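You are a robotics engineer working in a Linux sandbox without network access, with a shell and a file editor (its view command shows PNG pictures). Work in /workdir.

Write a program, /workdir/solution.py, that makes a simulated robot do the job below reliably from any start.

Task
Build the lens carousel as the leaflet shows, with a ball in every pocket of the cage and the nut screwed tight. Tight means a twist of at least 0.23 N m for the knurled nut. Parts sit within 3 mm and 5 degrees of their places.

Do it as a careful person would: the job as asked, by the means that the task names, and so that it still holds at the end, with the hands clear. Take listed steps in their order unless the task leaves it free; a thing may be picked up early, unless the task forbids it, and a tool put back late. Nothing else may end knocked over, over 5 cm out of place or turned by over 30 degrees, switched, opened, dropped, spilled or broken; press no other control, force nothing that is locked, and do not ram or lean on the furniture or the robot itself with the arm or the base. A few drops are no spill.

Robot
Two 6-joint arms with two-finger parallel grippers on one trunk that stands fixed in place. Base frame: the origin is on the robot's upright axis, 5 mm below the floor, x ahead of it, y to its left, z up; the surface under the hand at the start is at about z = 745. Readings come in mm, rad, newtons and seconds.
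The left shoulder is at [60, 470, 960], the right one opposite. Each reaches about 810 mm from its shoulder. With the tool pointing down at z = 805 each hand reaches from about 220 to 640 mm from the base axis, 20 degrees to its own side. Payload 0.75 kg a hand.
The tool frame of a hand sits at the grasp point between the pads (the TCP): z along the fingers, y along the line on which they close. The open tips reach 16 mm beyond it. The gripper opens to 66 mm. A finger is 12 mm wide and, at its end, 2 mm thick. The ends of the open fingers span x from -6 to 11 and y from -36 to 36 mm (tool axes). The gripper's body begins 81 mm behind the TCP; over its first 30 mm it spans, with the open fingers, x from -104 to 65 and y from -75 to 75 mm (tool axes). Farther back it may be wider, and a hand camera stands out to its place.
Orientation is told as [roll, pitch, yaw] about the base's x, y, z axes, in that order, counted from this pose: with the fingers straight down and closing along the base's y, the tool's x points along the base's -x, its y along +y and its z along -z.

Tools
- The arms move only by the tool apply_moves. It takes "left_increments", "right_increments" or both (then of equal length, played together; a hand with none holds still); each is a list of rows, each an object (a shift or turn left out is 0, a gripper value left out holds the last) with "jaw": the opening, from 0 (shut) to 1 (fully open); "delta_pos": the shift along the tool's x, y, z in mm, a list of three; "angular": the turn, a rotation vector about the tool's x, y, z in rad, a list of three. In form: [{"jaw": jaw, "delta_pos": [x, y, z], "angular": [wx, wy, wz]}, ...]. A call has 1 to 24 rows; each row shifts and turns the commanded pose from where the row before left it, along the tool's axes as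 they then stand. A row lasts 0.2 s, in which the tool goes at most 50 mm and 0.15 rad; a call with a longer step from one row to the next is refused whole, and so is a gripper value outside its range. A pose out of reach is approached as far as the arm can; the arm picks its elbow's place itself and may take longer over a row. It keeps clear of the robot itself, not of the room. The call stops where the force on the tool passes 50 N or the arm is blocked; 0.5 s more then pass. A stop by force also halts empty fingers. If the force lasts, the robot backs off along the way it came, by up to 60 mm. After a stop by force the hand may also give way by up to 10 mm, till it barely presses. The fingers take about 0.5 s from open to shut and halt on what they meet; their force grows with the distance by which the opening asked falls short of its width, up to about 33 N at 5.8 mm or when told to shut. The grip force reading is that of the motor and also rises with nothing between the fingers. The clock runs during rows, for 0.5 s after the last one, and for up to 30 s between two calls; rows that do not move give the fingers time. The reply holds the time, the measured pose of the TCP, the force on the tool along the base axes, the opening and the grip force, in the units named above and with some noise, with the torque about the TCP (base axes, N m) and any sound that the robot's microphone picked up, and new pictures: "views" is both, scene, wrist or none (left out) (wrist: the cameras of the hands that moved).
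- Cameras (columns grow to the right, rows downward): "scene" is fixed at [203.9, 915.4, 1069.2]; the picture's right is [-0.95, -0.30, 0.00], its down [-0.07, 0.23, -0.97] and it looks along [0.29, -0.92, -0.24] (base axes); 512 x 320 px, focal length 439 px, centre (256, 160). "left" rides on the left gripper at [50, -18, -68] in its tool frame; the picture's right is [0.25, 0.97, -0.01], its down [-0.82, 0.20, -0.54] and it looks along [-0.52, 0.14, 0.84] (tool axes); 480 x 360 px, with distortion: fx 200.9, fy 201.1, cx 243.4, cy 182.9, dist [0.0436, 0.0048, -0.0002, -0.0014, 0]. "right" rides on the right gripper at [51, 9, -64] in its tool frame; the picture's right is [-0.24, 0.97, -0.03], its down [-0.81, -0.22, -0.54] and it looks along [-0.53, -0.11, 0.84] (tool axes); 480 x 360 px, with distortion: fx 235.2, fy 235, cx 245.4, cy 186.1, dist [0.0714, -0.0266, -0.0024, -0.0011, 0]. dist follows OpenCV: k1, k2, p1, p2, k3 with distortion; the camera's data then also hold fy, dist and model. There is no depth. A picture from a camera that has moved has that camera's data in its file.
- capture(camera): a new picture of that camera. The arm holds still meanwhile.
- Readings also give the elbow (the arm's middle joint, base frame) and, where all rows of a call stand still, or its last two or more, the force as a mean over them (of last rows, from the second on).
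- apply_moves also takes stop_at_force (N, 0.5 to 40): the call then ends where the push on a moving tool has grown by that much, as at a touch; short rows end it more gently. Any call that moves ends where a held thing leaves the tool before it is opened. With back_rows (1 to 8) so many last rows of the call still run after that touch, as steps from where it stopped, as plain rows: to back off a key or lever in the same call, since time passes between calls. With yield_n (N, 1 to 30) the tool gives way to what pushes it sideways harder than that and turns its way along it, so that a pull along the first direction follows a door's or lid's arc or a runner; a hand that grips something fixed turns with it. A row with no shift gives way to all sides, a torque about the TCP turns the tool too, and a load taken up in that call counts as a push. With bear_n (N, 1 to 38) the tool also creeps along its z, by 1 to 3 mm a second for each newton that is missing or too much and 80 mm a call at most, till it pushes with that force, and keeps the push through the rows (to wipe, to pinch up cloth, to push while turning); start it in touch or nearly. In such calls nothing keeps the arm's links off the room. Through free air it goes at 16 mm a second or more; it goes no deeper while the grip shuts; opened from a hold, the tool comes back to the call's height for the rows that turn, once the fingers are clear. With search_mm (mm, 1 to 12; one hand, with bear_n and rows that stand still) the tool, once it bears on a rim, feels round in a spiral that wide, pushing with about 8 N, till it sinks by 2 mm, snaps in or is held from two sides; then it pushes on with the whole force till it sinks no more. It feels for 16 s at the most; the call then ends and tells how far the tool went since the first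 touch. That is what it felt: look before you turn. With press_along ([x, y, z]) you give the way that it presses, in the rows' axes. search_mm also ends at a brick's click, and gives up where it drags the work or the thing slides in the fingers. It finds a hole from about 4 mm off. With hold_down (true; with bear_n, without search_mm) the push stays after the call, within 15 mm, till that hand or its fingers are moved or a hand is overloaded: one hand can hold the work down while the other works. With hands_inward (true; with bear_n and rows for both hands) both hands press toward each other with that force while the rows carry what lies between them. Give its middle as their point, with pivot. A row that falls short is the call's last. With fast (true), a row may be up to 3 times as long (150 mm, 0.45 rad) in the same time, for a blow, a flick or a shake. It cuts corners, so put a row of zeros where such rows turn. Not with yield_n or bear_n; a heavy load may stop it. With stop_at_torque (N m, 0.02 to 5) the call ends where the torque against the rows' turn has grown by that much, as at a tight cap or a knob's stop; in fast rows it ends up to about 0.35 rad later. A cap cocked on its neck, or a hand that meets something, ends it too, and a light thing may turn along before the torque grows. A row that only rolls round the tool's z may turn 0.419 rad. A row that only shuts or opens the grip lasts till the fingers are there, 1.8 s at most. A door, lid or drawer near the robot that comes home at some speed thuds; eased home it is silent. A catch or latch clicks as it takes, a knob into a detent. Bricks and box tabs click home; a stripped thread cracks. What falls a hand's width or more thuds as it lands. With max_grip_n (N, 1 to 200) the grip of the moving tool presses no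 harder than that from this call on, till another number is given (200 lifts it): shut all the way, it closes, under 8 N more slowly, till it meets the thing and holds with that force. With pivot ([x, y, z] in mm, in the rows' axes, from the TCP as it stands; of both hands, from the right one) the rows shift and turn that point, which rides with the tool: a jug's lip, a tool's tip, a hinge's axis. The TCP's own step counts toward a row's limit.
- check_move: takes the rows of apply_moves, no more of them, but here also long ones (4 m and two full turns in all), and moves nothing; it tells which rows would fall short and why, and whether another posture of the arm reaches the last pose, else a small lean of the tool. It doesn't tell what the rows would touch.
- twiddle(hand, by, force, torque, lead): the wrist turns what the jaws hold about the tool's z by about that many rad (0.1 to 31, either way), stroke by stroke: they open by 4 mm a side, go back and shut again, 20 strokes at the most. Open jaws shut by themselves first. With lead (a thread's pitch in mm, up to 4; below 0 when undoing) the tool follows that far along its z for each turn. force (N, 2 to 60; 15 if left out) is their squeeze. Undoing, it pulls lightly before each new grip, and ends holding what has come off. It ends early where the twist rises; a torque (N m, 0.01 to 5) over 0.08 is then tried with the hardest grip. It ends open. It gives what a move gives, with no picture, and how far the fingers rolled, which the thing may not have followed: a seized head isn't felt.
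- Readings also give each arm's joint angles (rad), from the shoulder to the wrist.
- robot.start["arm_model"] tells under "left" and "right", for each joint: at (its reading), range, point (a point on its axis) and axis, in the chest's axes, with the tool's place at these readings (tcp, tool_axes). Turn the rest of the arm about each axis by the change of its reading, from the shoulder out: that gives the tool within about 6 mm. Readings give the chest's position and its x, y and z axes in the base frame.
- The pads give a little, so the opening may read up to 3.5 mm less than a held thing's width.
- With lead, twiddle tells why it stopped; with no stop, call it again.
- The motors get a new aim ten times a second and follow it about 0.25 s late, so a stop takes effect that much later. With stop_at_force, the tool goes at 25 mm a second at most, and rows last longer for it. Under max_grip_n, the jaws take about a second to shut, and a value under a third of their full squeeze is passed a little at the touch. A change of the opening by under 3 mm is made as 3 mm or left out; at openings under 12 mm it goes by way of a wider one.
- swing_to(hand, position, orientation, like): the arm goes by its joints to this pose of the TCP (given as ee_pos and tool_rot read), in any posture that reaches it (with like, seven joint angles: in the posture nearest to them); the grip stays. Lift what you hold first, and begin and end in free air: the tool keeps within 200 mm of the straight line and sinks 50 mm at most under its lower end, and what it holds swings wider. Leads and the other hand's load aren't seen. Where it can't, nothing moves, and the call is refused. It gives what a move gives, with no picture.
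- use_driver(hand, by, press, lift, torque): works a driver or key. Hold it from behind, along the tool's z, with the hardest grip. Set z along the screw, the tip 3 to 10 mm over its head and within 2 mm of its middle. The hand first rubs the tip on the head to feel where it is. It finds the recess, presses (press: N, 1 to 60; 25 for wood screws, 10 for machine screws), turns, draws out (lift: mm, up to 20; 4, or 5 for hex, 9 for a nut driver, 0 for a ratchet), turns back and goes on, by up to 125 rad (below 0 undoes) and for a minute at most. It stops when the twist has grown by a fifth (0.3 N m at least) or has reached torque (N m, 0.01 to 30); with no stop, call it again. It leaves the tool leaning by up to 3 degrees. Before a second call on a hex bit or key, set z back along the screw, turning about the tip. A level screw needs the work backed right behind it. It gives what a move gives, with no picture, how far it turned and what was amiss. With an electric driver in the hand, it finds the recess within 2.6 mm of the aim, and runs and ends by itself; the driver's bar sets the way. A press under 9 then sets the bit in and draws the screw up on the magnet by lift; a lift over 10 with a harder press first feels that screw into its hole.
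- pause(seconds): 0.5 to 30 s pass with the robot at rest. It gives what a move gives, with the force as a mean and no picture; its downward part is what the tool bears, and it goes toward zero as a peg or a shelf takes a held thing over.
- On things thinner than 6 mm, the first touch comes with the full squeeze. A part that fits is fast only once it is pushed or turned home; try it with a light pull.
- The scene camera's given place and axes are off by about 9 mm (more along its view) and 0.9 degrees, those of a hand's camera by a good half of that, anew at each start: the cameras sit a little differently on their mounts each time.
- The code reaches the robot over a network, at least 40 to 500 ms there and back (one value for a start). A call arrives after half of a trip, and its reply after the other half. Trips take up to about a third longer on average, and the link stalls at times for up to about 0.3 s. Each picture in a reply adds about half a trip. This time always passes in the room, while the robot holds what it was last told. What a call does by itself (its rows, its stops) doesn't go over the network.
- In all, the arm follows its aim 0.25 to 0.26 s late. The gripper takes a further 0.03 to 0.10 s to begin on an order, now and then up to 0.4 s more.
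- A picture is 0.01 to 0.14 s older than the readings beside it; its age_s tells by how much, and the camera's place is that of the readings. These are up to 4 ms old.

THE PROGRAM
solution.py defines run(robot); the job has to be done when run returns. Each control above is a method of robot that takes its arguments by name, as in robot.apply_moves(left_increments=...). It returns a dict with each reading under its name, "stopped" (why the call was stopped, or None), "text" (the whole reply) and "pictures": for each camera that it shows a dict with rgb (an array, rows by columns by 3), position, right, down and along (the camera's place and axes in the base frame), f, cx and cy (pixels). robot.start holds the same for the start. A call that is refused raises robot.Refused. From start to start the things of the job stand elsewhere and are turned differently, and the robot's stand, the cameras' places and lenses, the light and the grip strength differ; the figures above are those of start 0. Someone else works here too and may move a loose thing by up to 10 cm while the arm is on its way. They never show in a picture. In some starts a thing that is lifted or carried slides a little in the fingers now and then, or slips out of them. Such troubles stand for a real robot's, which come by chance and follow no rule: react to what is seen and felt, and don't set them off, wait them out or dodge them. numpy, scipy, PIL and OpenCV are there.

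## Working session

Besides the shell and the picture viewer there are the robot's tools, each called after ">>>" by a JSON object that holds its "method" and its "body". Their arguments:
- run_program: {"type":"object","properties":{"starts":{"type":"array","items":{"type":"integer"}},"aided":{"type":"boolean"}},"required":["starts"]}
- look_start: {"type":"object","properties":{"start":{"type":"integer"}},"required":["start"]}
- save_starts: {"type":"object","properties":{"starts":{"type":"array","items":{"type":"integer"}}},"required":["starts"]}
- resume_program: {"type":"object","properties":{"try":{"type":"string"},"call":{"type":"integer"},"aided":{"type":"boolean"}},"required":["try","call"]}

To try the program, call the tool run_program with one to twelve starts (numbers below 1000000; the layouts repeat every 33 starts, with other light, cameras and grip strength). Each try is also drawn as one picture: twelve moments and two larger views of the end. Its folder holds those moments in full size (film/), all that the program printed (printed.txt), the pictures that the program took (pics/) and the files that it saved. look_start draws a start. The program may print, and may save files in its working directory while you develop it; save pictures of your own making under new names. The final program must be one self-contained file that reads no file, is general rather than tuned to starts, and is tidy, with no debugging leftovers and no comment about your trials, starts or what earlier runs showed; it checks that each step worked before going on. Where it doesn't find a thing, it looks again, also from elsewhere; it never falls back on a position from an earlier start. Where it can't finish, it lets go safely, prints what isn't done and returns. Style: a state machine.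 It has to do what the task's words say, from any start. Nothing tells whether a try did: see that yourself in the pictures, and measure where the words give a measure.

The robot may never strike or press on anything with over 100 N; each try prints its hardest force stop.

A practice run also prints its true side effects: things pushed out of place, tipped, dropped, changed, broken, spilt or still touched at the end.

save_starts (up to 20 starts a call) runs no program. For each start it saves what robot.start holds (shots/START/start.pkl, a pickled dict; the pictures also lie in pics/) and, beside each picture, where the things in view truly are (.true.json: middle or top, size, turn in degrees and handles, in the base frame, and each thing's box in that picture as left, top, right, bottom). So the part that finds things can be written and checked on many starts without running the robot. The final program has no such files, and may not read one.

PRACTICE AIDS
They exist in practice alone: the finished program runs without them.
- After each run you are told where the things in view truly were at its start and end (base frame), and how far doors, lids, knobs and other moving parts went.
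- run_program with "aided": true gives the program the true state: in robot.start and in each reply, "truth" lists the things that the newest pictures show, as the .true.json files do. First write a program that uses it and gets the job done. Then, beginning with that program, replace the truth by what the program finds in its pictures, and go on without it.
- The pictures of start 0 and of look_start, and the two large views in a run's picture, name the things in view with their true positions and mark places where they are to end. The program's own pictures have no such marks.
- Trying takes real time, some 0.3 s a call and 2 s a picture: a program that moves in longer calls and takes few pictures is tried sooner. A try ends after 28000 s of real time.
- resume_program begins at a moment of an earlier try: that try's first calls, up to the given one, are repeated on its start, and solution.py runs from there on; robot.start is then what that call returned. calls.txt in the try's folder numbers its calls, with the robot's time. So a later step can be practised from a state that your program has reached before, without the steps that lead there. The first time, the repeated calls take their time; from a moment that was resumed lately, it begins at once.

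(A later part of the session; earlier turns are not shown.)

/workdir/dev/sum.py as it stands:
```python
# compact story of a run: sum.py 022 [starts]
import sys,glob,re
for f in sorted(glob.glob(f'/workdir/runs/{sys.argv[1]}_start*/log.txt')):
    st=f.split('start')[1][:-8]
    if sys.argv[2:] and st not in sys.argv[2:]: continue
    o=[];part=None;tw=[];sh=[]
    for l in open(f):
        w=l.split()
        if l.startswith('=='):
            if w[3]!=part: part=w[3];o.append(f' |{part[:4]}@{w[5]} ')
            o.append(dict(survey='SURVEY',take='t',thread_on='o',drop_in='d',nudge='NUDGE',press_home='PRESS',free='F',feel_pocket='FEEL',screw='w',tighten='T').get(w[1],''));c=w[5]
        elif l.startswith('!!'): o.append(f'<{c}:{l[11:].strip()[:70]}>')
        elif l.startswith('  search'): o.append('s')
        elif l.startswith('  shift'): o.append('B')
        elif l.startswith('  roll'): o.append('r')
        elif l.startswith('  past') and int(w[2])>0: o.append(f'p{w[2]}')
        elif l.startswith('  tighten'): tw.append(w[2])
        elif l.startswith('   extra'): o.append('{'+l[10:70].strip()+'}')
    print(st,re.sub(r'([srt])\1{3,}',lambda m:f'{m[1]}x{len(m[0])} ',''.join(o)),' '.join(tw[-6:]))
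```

>>> {"method": "run_program", "body": {"starts": [106,107,108,109,110,111,112,113,114,115], "aided": false}}

```text
start 106: the program ran to its end; ended at 1105 s after 705 calls; force stops 0; side effects: none; picture: runs/034_start106/film.png
truly, at the start (base frame, mm): spindle base middle [419.0, 118.0, 787.0], turned -99.0 degrees; grooved race middle [470.0, -68.0, 765.0], turned -88.0 degrees; bronze bush middle [328.0, -206.0, 776.0], turned 109.0 degrees; ball cage middle [579.0, -259.0, 760.0], turned -2.0 degrees; steel ball middle [384.0, 496.0, 762.0], turned 109.0 degrees; steel ball middle [553.0, 335.0, 762.0], turned -115.0 degrees; steel ball middle [323.0, 441.0, 762.0], turned 2.0 degrees; steel ball middle [339.0, 362.0, 762.0], turned 141.0 degrees; steel ball middle [304.0, 305.0, 762.0], turned 54.0 degrees; steel ball middle [371.0, 285.0, 762.0], turned -19.0 degrees; steel ball middle [487.0, 279.0, 762.0], turned -142.0 degrees; steel ball middle [437.0, 250.0, 762.0], turned -7.0 degrees; steel ball middle [547.0, 281.0, 762.0], turned 104.0 degrees; thrust disc middle [340.0, -113.0, 759.0], turned 123.0 degrees; acacia platter middle [452.0, 406.0, 767.0], turned -64.0 degrees; brass washer middle [425.0, -277.0, 762.0], turned -67.0 degrees
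truly, at the end (base frame, mm): spindle base middle [345.0, 76.0, 787.0], turned -111.0 degrees; grooved race middle [345.0, 76.0, 765.0], turned -116.0 degrees; ball cage middle [346.0, 77.0, 775.0], turned 27.0 degrees; acacia platter middle [346.0, 76.0, 798.0], turned -121.0 degrees; brass washer middle [346.0, 76.0, 815.0], turned -63.0 degrees; knurled nut middle [345.0, 76.0, 825.0], turned -90.0 degrees; platter board middle [424.0, 386.0, 753.0], turned -97.0 degrees; bearing board middle [429.0, -161.0, 756.0], turned -72.0 degrees
The carousel is built and the nut is tight.

start 107: the program ran to its end; ended at 961 s after 734 calls; force stops 0; side effects: none; picture: runs/034_start107/film.png
truly, at the start (base frame, mm): spindle base middle [429.0, 242.0, 791.0], turned -87.0 degrees; grooved race middle [498.0, 36.0, 769.0], turned -96.0 degrees; bronze bush middle [278.0, -69.0, 771.0], turned 54.0 degrees; ball cage middle [558.0, -137.0, 765.0], turned 46.0 degrees; steel ball middle [285.0, 508.0, 766.0], turned 17.0 degrees; steel ball middle [279.0, 472.0, 766.0], turned 0.0 degrees; steel ball middle [502.0, 462.0, 766.0], turned -168.0 degrees; steel ball middle [416.0, 378.0, 772.0], turned 5.0 degrees; steel ball middle [290.0, 435.0, 766.0], turned -6.0 degrees; steel ball middle [277.0, 374.0, 766.0], turned 45.0 degrees; steel ball middle [317.0, 351.0, 766.0], turned -92.0 degrees; steel ball middle [501.0, 395.0, 766.0], turned -163.0 degrees; steel ball middle [363.0, 372.0, 772.0], turned -89.0 degrees; thrust disc middle [360.0, 26.0, 764.0], turned -21.0 degrees; acacia platter middle [395.0, 505.0, 771.0], turned -142.0 degrees; knurled nut middle [312.0, -81.0, 766.0], turned 79.0 degrees
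truly, at the end (base frame, mm): spindle base middle [271.0, 194.0, 791.0], turned -85.0 degrees; grooved race middle [272.0, 194.0, 769.0], turned -161.0 degrees; ball cage middle [271.0, 194.0, 779.0], turned 128.0 degrees; acacia platter middle [271.0, 193.0, 801.0], turned 162.0 degrees; brass washer middle [271.0, 193.0, 816.0], turned -110.0 degrees; knurled nut middle [271.0, 194.0, 825.0], turned 28.0 degrees; platter board middle [372.0, 482.0, 758.0], turned -90.0 degrees
The carousel is built and the nut is tight.

start 108: the program ran to its end; ended at 952 s after 716 calls; force stops 0; side effects: none; picture: runs/034_start108/film.png
truly, at the start (base frame, mm): spindle base middle [515.0, 72.0, 790.0], turned -80.0 degrees; grooved race middle [559.0, -153.0, 768.0], turned 85.0 degrees; bronze bush middle [353.0, -200.0, 779.0], turned 69.0 degrees; ball cage middle [427.0, -116.0, 763.0], turned -112.0 degrees; steel ball middle [334.0, 421.0, 765.0], turned -90.0 degrees; steel ball middle [357.0, 405.0, 765.0], turned 68.0 degrees; steel ball middle [345.0, 324.0, 765.0], turned -68.0 degrees; steel ball middle [341.0, 258.0, 771.0], turned -27.0 degrees; steel ball middle [598.0, 248.0, 765.0], turned 133.0 degrees; steel ball middle [563.0, 255.0, 765.0], turned -23.0 degrees; steel ball middle [475.0, 210.0, 765.0], turned 107.0 degrees; steel ball middle [624.0, 318.0, 755.0], turned 157.0 degrees; steel ball middle [593.0, 376.0, 765.0], turned -22.0 degrees; thrust disc middle [570.0, -344.0, 762.0], turned 6.0 degrees; acacia platter middle [480.0, 359.0, 770.0], turned -40.0 degrees; brass washer middle [407.0, -300.0, 765.0], turned -120.0 degrees
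truly, at the end (base frame, mm): spindle base middle [361.0, 87.0, 790.0], turned -97.0 degrees; grooved race middle [361.0, 87.0, 768.0], turned 117.0 degrees; ball cage middle [361.0, 87.0, 778.0], turned -110.0 degrees; acacia platter middle [361.0, 87.0, 801.0], turned -95.0 degrees; brass washer middle [361.0, 87.0, 818.0], turned -151.0 degrees; knurled nut middle [361.0, 87.0, 828.0], turned 7.0 degrees; platter board middle [454.0, 335.0, 756.0], turned -88.0 degrees; bearing board middle [477.0, -205.0, 759.0], turned -105.0 degrees
The carousel is built and the nut is tight.

start 109: the program ran to its end; ended at 977 s after 724 calls; force stops 0; side effects: none; picture: runs/034_start109/film.png
truly, at the start (base frame, mm): spindle base middle [433.0, 92.0, 779.0], turned -85.0 degrees; grooved race middle [484.0, -108.0, 756.0], turned 92.0 degrees; bronze bush middle [296.0, -315.0, 767.0], turned -61.0 degrees; ball cage middle [549.0, -293.0, 752.0], turned 27.0 degrees; steel ball middle [303.0, 450.0, 758.0], turned -92.0 degrees; steel ball middle [287.0, 393.0, 753.0], turned 30.0 degrees; steel ball middle [291.0, 276.0, 753.0], turned 50.0 degrees; steel ball middle [312.0, 232.0, 753.0], turned -159.0 degrees; steel ball middle [331.0, 305.0, 753.0], turned -98.0 degrees; steel ball middle [548.0, 228.0, 753.0], turned -12.0 degrees; steel ball middle [379.0, 242.0, 753.0], turned 176.0 degrees; steel ball middle [319.0, 346.0, 753.0], turned 46.0 degrees; steel ball middle [487.0, 246.0, 753.0], turned -28.0 degrees; thrust disc middle [343.0, -119.0, 751.0], turned 40.0 degrees; acacia platter middle [441.0, 356.0, 758.0], turned -70.0 degrees; brass washer middle [382.0, -298.0, 754.0], turned 97.0 degrees
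truly, at the end (base frame, mm): spindle base middle [343.0, 111.0, 779.0], turned -101.0 degrees; grooved race middle [343.0, 111.0, 756.0], turned 167.0 degrees; ball cage middle [343.0, 111.0, 766.0], turned 64.0 degrees; acacia platter middle [343.0, 111.0, 789.0], turned -113.0 degrees; brass washer middle [344.0, 111.0, 806.0], turned 83.0 degrees; knurled nut middle [343.0, 111.0, 815.0], turned -11.0 degrees; platter board middle [415.0, 335.0, 744.0], turned -92.0 degrees; bearing board middle [417.0, -189.0, 747.0], turned -87.0 degrees
The carousel is built and the nut is tight.

start 110: the program ran to its end; ended at 1093 s after 796 calls; force stops 0; side effects: none; picture: runs/034_start110/film.png
truly, at the start (base frame, mm): spindle base middle [480.0, 181.0, 777.0], turned -103.0 degrees; grooved race middle [571.0, -16.0, 757.0], turned -108.0 degrees; bronze bush middle [381.0, -169.0, 767.0], turned 59.0 degrees; ball cage middle [541.0, -142.0, 752.0], turned -174.0 degrees; steel ball middle [315.0, 554.0, 758.0], turned -85.0 degrees; steel ball middle [319.0, 511.0, 758.0], turned -85.0 degrees; steel ball middle [587.0, 337.0, 745.0], turned -100.0 degrees; steel ball middle [396.0, 586.0, 754.0], turned 125.0 degrees; steel ball middle [460.0, 368.0, 754.0], turned -72.0 degrees; steel ball middle [345.0, 334.0, 754.0], turned 14.0 degrees; steel ball middle [428.0, 360.0, 759.0], turned 47.0 degrees; steel ball middle [524.0, 361.0, 759.0], turned 80.0 degrees; steel ball middle [579.0, 408.0, 745.0], turned -54.0 degrees; thrust disc middle [445.0, 15.0, 752.0], turned 74.0 degrees; acacia platter middle [450.0, 485.0, 758.0], turned -29.0 degrees; brass washer middle [434.0, -152.0, 754.0], turned -92.0 degrees
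truly, at the end (base frame, mm): spindle base middle [359.0, 190.0, 777.0], turned -106.0 degrees; grooved race middle [360.0, 190.0, 757.0], turned -79.0 degrees; ball cage middle [359.0, 190.0, 766.0], turned -119.0 degrees; acacia platter middle [359.0, 190.0, 787.0], turned -84.0 degrees; brass washer middle [359.0, 190.0, 802.0], turned -131.0 degrees; knurled nut middle [359.0, 190.0, 811.0], turned -83.0 degrees; platter board middle [427.0, 462.0, 746.0], turned -84.0 degrees
The carousel is built and the nut is tight.

start 111: the program ran to its end; ended at 1006 s after 728 calls; force stops 0; side effects: none; picture: runs/034_start111/film.png
truly, at the start (base frame, mm): spindle base middle [485.0, 40.0, 788.0], turned -163.0 degrees; grooved race middle [557.0, -165.0, 766.0], turned -60.0 degrees; bronze bush middle [445.0, -284.0, 777.0], turned -130.0 degrees; ball cage middle [684.0, -296.0, 758.0], turned 45.0 degrees; steel ball middle [256.0, 390.0, 767.0], turned -77.0 degrees; steel ball middle [537.0, 227.0, 763.0], turned 29.0 degrees; steel ball middle [276.0, 299.0, 767.0], turned -77.0 degrees; steel ball middle [385.0, 193.0, 763.0], turned -3.0 degrees; steel ball middle [266.0, 344.0, 767.0], turned -178.0 degrees; steel ball middle [527.0, 278.0, 763.0], turned 122.0 degrees; steel ball middle [431.0, 202.0, 763.0], turned -174.0 degrees; steel ball middle [500.0, 195.0, 763.0], turned 20.0 degrees; thrust disc middle [426.0, -191.0, 760.0], turned -165.0 degrees; acacia platter middle [409.0, 335.0, 767.0], turned 64.0 degrees; brass washer middle [490.0, -359.0, 763.0], turned -95.0 degrees; knurled nut middle [408.0, -359.0, 763.0], turned 100.0 degrees
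truly, at the end (base frame, mm): spindle base middle [394.0, 44.0, 788.0], turned -145.0 degrees; grooved race middle [393.0, 44.0, 766.0], turned -79.0 degrees; acacia platter middle [393.0, 43.0, 798.0], turned -31.0 degrees; brass washer middle [393.0, 44.0, 814.0], turned -73.0 degrees; knurled nut middle [394.0, 44.0, 824.0], turned -92.0 degrees; platter board middle [387.0, 309.0, 754.0], turned -77.0 degrees; bearing board middle [506.0, -246.0, 757.0], turned -78.0 degrees
The carousel is built and the nut is tight.

start 112: the program ran to its end; ended at 1124 s after 653 calls; force stops 0; side effects: none; picture: runs/034_start112/film.png
truly, at the start (base frame, mm): spindle base middle [436.0, 65.0, 791.0], turned -95.0 degrees; grooved race middle [482.0, -136.0, 768.0], turned -103.0 degrees; bronze bush middle [303.0, -331.0, 779.0], turned -5.0 degrees; ball cage middle [520.0, -347.0, 763.0], turned -58.0 degrees; steel ball middle [313.0, 425.0, 765.0], turned 74.0 degrees; steel ball middle [309.0, 372.0, 765.0], turned -112.0 degrees; steel ball middle [470.0, 242.0, 765.0], turned 98.0 degrees; steel ball middle [335.0, 460.0, 765.0], turned -149.0 degrees; steel ball middle [274.0, 277.0, 765.0], turned 74.0 degrees; steel ball middle [424.0, 266.0, 765.0], turned -30.0 degrees; steel ball middle [370.0, 223.0, 765.0], turned -123.0 degrees; steel ball middle [302.0, 224.0, 765.0], turned -19.0 degrees; steel ball middle [509.0, 232.0, 765.0], turned -16.0 degrees; thrust disc middle [335.0, -121.0, 762.0], turned 32.0 degrees; acacia platter middle [527.0, 412.0, 770.0], turned -83.0 degrees; brass washer middle [350.0, -309.0, 765.0], turned 105.0 degrees
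truly, at the end (base frame, mm): spindle base middle [432.0, 65.0, 791.0], turned -97.0 degrees; grooved race middle [433.0, 64.0, 768.0], turned -126.0 degrees; ball cage middle [433.0, 64.0, 778.0], turned 5.0 degrees; acacia platter middle [433.0, 64.0, 802.0], turned -124.0 degrees; brass washer middle [433.0, 65.0, 819.0], turned 80.0 degrees; knurled nut middle [432.0, 65.0, 829.0], turned 170.0 degrees; platter board middle [409.0, 329.0, 756.0], turned -91.0 degrees; bearing board middle [401.0, -203.0, 759.0], turned -94.0 degrees
The carousel is built and the nut is tight.

start 113: the program ran to its end; ended at 931 s after 740 calls; force stops 0; side effects: none; picture: runs/034_start113/film.png
truly, at the start (base frame, mm): spindle base middle [476.0, -14.0, 784.0], turned -100.0 degrees; grooved race middle [517.0, -196.0, 761.0], turned -75.0 degrees; bronze bush middle [375.0, -341.0, 773.0], turned -40.0 degrees; ball cage middle [533.0, -344.0, 757.0], turned 11.0 degrees; steel ball middle [399.0, 355.0, 758.0], turned 148.0 degrees; steel ball middle [544.0, 121.0, 758.0], turned 79.0 degrees; steel ball middle [390.0, 297.0, 758.0], turned 179.0 degrees; steel ball middle [619.0, 242.0, 758.0], turned 94.0 degrees; steel ball middle [421.0, 160.0, 758.0], turned 11.0 degrees; steel ball middle [573.0, 187.0, 758.0], turned 100.0 degrees; steel ball middle [413.0, 403.0, 758.0], turned -23.0 degrees; steel ball middle [477.0, 152.0, 758.0], turned 11.0 degrees; steel ball middle [351.0, 149.0, 758.0], turned -177.0 degrees; thrust disc middle [374.0, -209.0, 756.0], turned -38.0 degrees; acacia platter middle [508.0, 283.0, 763.0], turned 163.0 degrees; brass washer middle [421.0, -392.0, 759.0], turned 109.0 degrees
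truly, at the end (base frame, mm): spindle base middle [381.0, -16.0, 784.0], turned -116.0 degrees; grooved race middle [381.0, -17.0, 761.0], turned -98.0 degrees; bronze bush middle [382.0, -16.0, 788.0], turned 1.0 degrees; acacia platter middle [381.0, -17.0, 796.0], turned 113.0 degrees; brass washer middle [382.0, -16.0, 812.0], turned 156.0 degrees; knurled nut middle [381.0, -16.0, 823.0], turned -54.0 degrees; bearing board middle [450.0, -279.0, 752.0], turned -84.0 degrees; platter board middle [480.0, 260.0, 749.0], turned -92.0 degrees
The carousel is built and the nut is tight.

start 114: the program ran to its end; ended at 1225 s after 689 calls; force stops 0; side effects: none; picture: runs/034_start114/film.png
truly, at the start (base frame, mm): spindle base middle [460.0, 95.0, 775.0], turned -81.0 degrees; grooved race middle [511.0, -96.0, 753.0], turned 67.0 degrees; bronze bush middle [425.0, -201.0, 764.0], turned 131.0 degrees; ball cage middle [508.0, -235.0, 748.0], turned 62.0 degrees; steel ball middle [336.0, 262.0, 750.0], turned -12.0 degrees; steel ball middle [365.0, 433.0, 750.0], turned 172.0 degrees; steel ball middle [331.0, 420.0, 750.0], turned 80.0 degrees; steel ball middle [478.0, 273.0, 750.0], turned 77.0 degrees; steel ball middle [340.0, 307.0, 754.0], turned -94.0 degrees; steel ball middle [569.0, 289.0, 750.0], turned -180.0 degrees; steel ball middle [585.0, 362.0, 750.0], turned 2.0 degrees; steel ball middle [486.0, 243.0, 750.0], turned -15.0 degrees; steel ball middle [594.0, 394.0, 750.0], turned 166.0 degrees; thrust disc middle [373.0, -88.0, 747.0], turned -143.0 degrees; acacia platter middle [485.0, 397.0, 754.0], turned 53.0 degrees; brass washer middle [397.0, -267.0, 750.0], turned 95.0 degrees
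truly, at the end (base frame, mm): spindle base middle [342.0, 95.0, 775.0], turned -57.0 degrees; grooved race middle [342.0, 95.0, 753.0], turned 124.0 degrees; ball cage middle [341.0, 94.0, 762.0], turned 98.0 degrees; acacia platter middle [343.0, 95.0, 786.0], turned 9.0 degrees; brass washer middle [342.0, 94.0, 802.0], turned 69.0 degrees; knurled nut middle [342.0, 95.0, 811.0], turned -106.0 degrees; platter board middle [457.0, 378.0, 741.0], turned -94.0 degrees; bearing board middle [442.0, -163.0, 744.0], turned -90.0 degrees
The carousel is built and the nut is tight.

start 115: the program ran to its end; ended at 1159 s after 734 calls; force stops 0; side effects: none; picture: runs/034_start115/film.png
truly, at the start (base frame, mm): spindle base middle [522.0, 19.0, 782.0], turned -83.0 degrees; grooved race middle [526.0, -190.0, 761.0], turned -84.0 degrees; bronze bush middle [368.0, -320.0, 771.0], turned 112.0 degrees; ball cage middle [585.0, -336.0, 756.0], turned -100.0 degrees; steel ball middle [347.0, 390.0, 758.0], turned 91.0 degrees; steel ball middle [358.0, 338.0, 758.0], turned 155.0 degrees; steel ball middle [363.0, 278.0, 758.0], turned -55.0 degrees; steel ball middle [347.0, 244.0, 762.0], turned -86.0 degrees; steel ball middle [355.0, 184.0, 758.0], turned -111.0 degrees; steel ball middle [395.0, 165.0, 762.0], turned -86.0 degrees; steel ball middle [552.0, 194.0, 758.0], turned -84.0 degrees; steel ball middle [587.0, 226.0, 758.0], turned 66.0 degrees; steel ball middle [343.0, 133.0, 749.0], turned -85.0 degrees; thrust disc middle [390.0, -186.0, 756.0], turned -149.0 degrees; acacia platter middle [476.0, 304.0, 763.0], turned -40.0 degrees; brass washer middle [416.0, -357.0, 758.0], turned 75.0 degrees
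truly, at the end (base frame, mm): spindle base middle [404.0, 40.0, 782.0], turned -82.0 degrees; grooved race middle [403.0, 40.0, 761.0], turned -100.0 degrees; ball cage middle [403.0, 40.0, 770.0], turned -64.0 degrees; acacia platter middle [403.0, 41.0, 792.0], turned -76.0 degrees; brass washer middle [403.0, 40.0, 808.0], turned 48.0 degrees; knurled nut middle [404.0, 40.0, 817.0], turned 62.0 degrees; platter board middle [453.0, 281.0, 750.0], turned -86.0 degrees; bearing board middle [455.0, -255.0, 753.0], turned -90.0 degrees
The carousel is built and the nut is tight.
```

```bash
cd /workdir && python dev/sum.py 034 && ls runs/034_start106 && grep -l BUG runs/034_*/log.txt; tail -qn1 runs/034_*/log.txt
```

```text
106  |None@1 SURVEY |race@38 Btop3 |bush@95 top1 |cage@123 to |ball@166 tdtdtdtdtdtdtdtdssstd |disc@416 to |plat@456 to |wash@494 top1 |nut@527 top1 |[]@560 wwrx7 wT 0.39 0.42 0.47 0.44 0.41 0.4
107  |None@1 SURVEY |race@38 Btop1 |bush@88 ssto |cage@139 to |ball@184 tdtdtdtdtdtdtdtssstdtd |disc@432 to |plat@474 to |wash@509 top1 |nut@542 to |[]@618 wrx8 wT 0.17 0.26 0.35 0.36 0.34 0.45
108  |None@1 SURVEY |race@38 Bto |bush@102 to |cage@132 to |ball@173 tdtdtdtdtdtdtdtstststdsststd |disc@457 to |plat@494 to |wash@534 top3 |nut@570 top1 |[]@600 wwrx7 wT 0.35 0.32 0.37 0.35 0.35 0.44
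109  |None@1 SURVEY |race@38 Bto<78:stopped in row 2 (right hand): the held thing left the tool; the comma>sto |bush@130 top2 |cage@165 to |ball@206 tdtdtdtdtdtdtdtdtd |disc@447 to |plat@483 to |wash@521 top2 |nut@560 top1 |[]@599 wwrx8 wT 0.3 0.31 0.35 0.38 0.43 0.45
110  |None@1 SURVEY |race@38 Bto |bush@92 top21 |cage@145 top1 |ball@186 tdtdtdtdtdtdtdtdsx4 td |disc@438 to |plat@477 to |wash@513 to<529:the right hand cannot get there>top6 |nut@616 to |[]@651 wrx7 wT 0.33 0.39 0.36 0.39 0.47 0.46
111  |None@1 SURVEY |race@38 BtoFNUDGE |bush@116 to |cage@151 to |ball@194 tdtdtdtdtdtdtdtdtsstd |disc@459 top1 |plat@499 t<505:stopped in row 1 (left hand): the held thing left the tool; the comman>sto |wash@564 top1 |nut@597 to |[]@628 wwrx7 wT<696:the left hand is held up> 0.16 0.31 0.48
112  |None@1 SURVEY |race@38 to |bush@82 top1 |cage@113 to |ball@153 tdtdtdtdtdtdtdtdtd |disc@378 top1 |plat@418 to |wash@454 to |nut@485 top1 |[]@514 wwrx6 wT 0.34 0.39 0.39 0.43 0.44 0.46
113  |None@1 SURVEY |race@38 Bto |bush@95 top19 |cage@146 top1 |ball@189 tdtdtdtdtdtdtdtdssstd |disc@467 to |plat@506 to |wash@546 top1 |nut@580 to |[]@609 wrx7  |nut@667  |[]@671 BwT 0.22 0.36 0.34 0.34 0.4 0.44
114  |None@1 SURVEY |race@38 Bto |bush@94 to |cage@122 to |ball@160 tdtdtdtdtdtdstdsx10 tdtd |disc@439 to |plat@475 to |wash@511 top1 |nut@546 to |[]@576 wwrx9 wT 0.31 0.43 0.41
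115  |None@1 SURVEY |race@38 Bto |bush@99 to |cage@127 to |ball@166 tdtdtdtdtdtdtdtssstdsx4 td |disc@441 to |plat@478 to |wash@516 to |nut@547 top1 |[]@581 wwrx7 wT 0.42 0.4 0.4 0.44 0.38 0.42
calls.txt
film
film.png
log.pkl
log.txt
pics
printed.txt
solution.py
real 1451.71 cpu 49.07
real 1309.51 cpu 51.35
real 1138.83 cpu 52.87
real 1161.08 cpu 50.07
real 1531.52 cpu 54.34
real 1193.07 cpu 52.21
real 1374.91 cpu 47.42
real 1213.29 cpu 49.41
real 1416.65 cpu 54.73
real 1385.73 cpu 50.31
```

View /workdir/runs/034_start113/film.png

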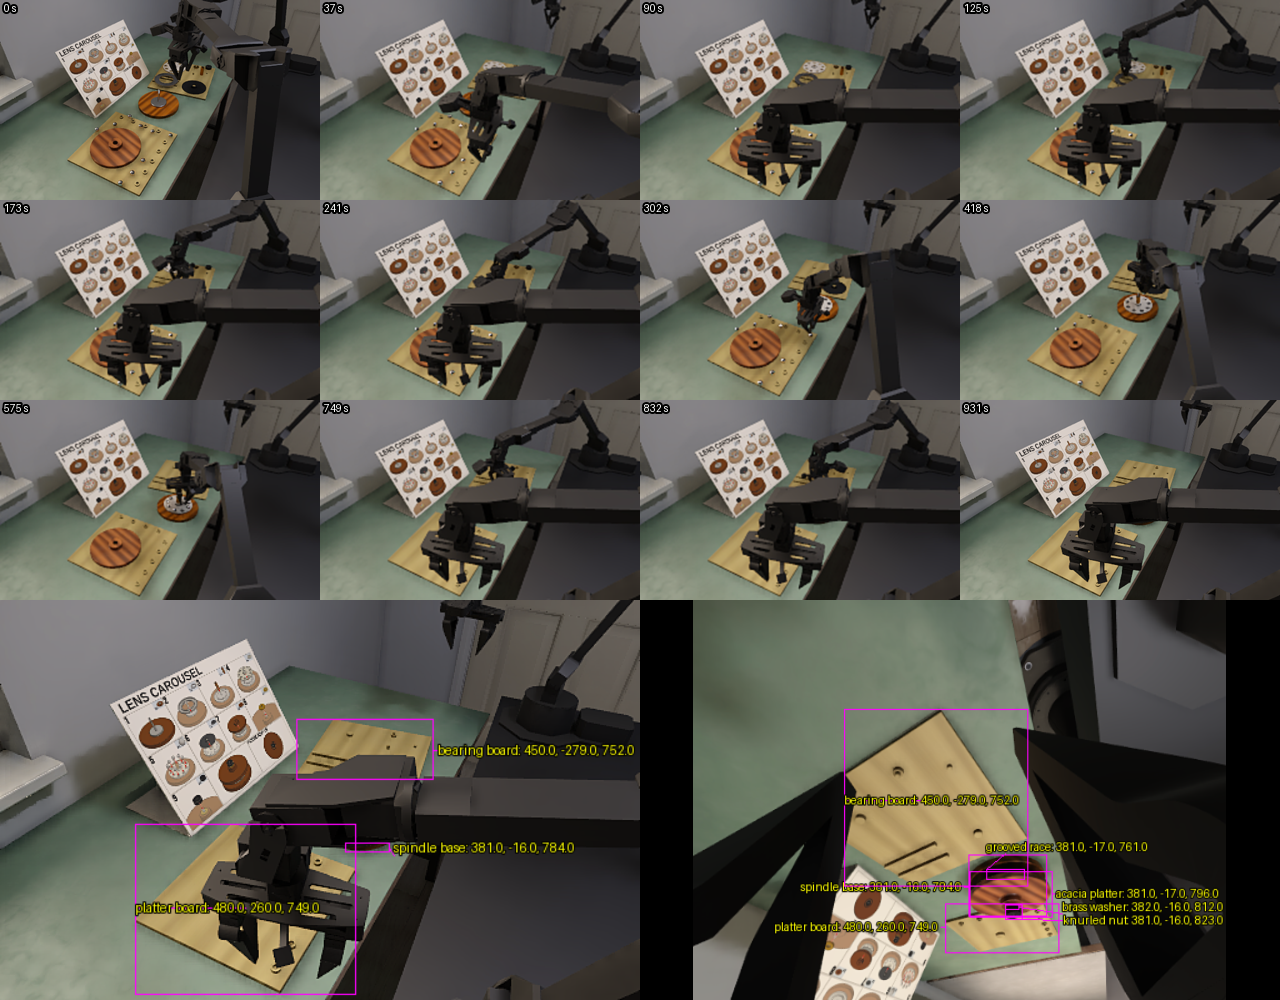

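```bash
cd /workdir && cat dev/lg.py dev/seq.py; python dev/lg.py 034_start111 680 728; echo ------; python dev/lg.py 034_start110 513 616
```

```text
# lg.py RUN a b [all] : log lines between the states that begin at calls a..b
import sys
on=False
for l in open(f'/workdir/runs/{sys.argv[1]}/log.txt'):
    if l.startswith('=='): on=int(sys.argv[2])<=int(l.split()[-1])<=int(sys.argv[3])
    if on and (len(sys.argv)>4 or not l.startswith('   mv')) and not l.startswith(('   pic','== fetch','== choose','  costs')): print(' '.join(l.split())[:170])
# seq.py run a b names...: truth of things at each picture between calls a and b; montage of these pictures in tmp/m.png
import sys,pickle,numpy as np
sys.path.insert(0,'/workdir/dev');from mont import mont
L=pickle.load(open(f'/workdir/runs/{sys.argv[1]}/log.pkl','rb'));ims=[];lab=[]
for i in range(int(sys.argv[2]),min(len(L),int(sys.argv[3]))):
    o=L[i][2]
    for h,p in (o.get('pictures') or {}).items():
        ims.append(p['rgb'][:,:,::-1]);lab.append(i)
        if sys.argv[4:]: print(i,h[0],[(*map(int,t['centre']),t['tilt'],int(t['yaw'])) for t in o.get('truth') or [] if any(t['name'].endswith(n) for n in sys.argv[4:])])
n=len(ims);mont(ims,3 if n<=6 else 4,'/workdir/tmp/m.png',1 if n<=3 else .8 if n<=6 else .62,lab)
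== inspect left [] 955.7 685
stack [396. 40.8 747.4] moved [-10.8 4.3 -0. ] 0.69 []
seat? nut [ 1.5 -0.4 -3.7] 0.0 0.68 1.0 []
== screw left [] 963.3 690
== tighten left [] 969.2 696
tighten 284.5 0.16 [398.3 38.1 818.8] [-1.1, 1.1, 22.4]
tighten 284.1 0.31 [398.3 38.1 818.8] [-1.1, 1.3, 22.2]
tighten 283.11 0.48 [398.3 38. 818.8] [0.5, -2.2, 21.0]
!! TROUBLE the left hand is held up
real 1193.07 cpu 52.21
------
== sight_base right washer 700.1 514
stack [353.2 189.6 734.9] moved [ 0.6 0.3 -3.4] 0.63 []
== take right washer 728.2 518
close washer [ 428.1 -150. 750.9] d [-3.2 -0.1 1.7] 0.0 0.81 lead 0.73 []
plan 1.07 [111.5 72. 100. ]
grip washer -2.61 e [-0.6 -0.6 -0.6]
load washer [ 1.2 -0.3 0.1] at [ 4.6 -0.3 -1.8] tilt 0.05 score 0.52 [ 429.2 -150.9 780.7] []
== thread_on right washer 745.2 529
load washer [ 0.5 -0.1 -0.5] at [ 5.1 -0.5 -2.3] tilt 1.44 score 0.36 [351.2 185.9 827.2] []
stack [353.5 189. 735. ] moved [ 0.2 -0.6 0. ] 0.54 []
load washer [ 0.5 -0. -0.7] at [ 5.6 -0.5 -3. ] tilt 2.48 score 0.36 [352.5 187.2 833.3] []
stack [353.5 189. 735. ] moved [0.1 0. 0.1] 0.55 []
!! TROUBLE the right hand cannot get there
== recover right washer 786.2 569
== inspect right washer 798.4 576
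stack [353.6 189.5 734.8] moved [ 0. 0.5 -0.2] 0.63 []
seat? washer [-1.1 0.2 0.3] 0.0 0.07 0.05 []
== take right washer 805.6 581
close washer [ 427.5 -149.5 750.5] d [-1.8 0.4 -2.1] 0.19 0.83 lead 0.36 []
plan 1.1 [171.7 72. 100. ]
grip washer -2.61 e [ 0.4 0.9 -0.5]
load washer [ 0.8 0.5 -0.5] at [ 5.5 0.5 -3.5] tilt 3.96 score 0.52 [ 427.1 -152.4 780.2] []
== thread_on right washer 822.5 592
load washer [ 0.9 -1. 0.6] at [ 6.4 -0.5 -2.9] tilt 3.72 score 0.72 [357. 184.5 827.3] []
stack [353.9 189.5 734.9] moved [ 0.3 -0. 0.1] 0.56 []
past washer 6 [ 1. -0.4 -5. ] [] []
lowered [ 1.3 1.2 12.4]
== inspect right washer 845.0 611
stack [353.7 189.5 734.6] moved [-0.2 0. -0.3] 0.64 []
seat? washer [0.2 1.3 0. ] 0.0 0.47 0.55 []
```

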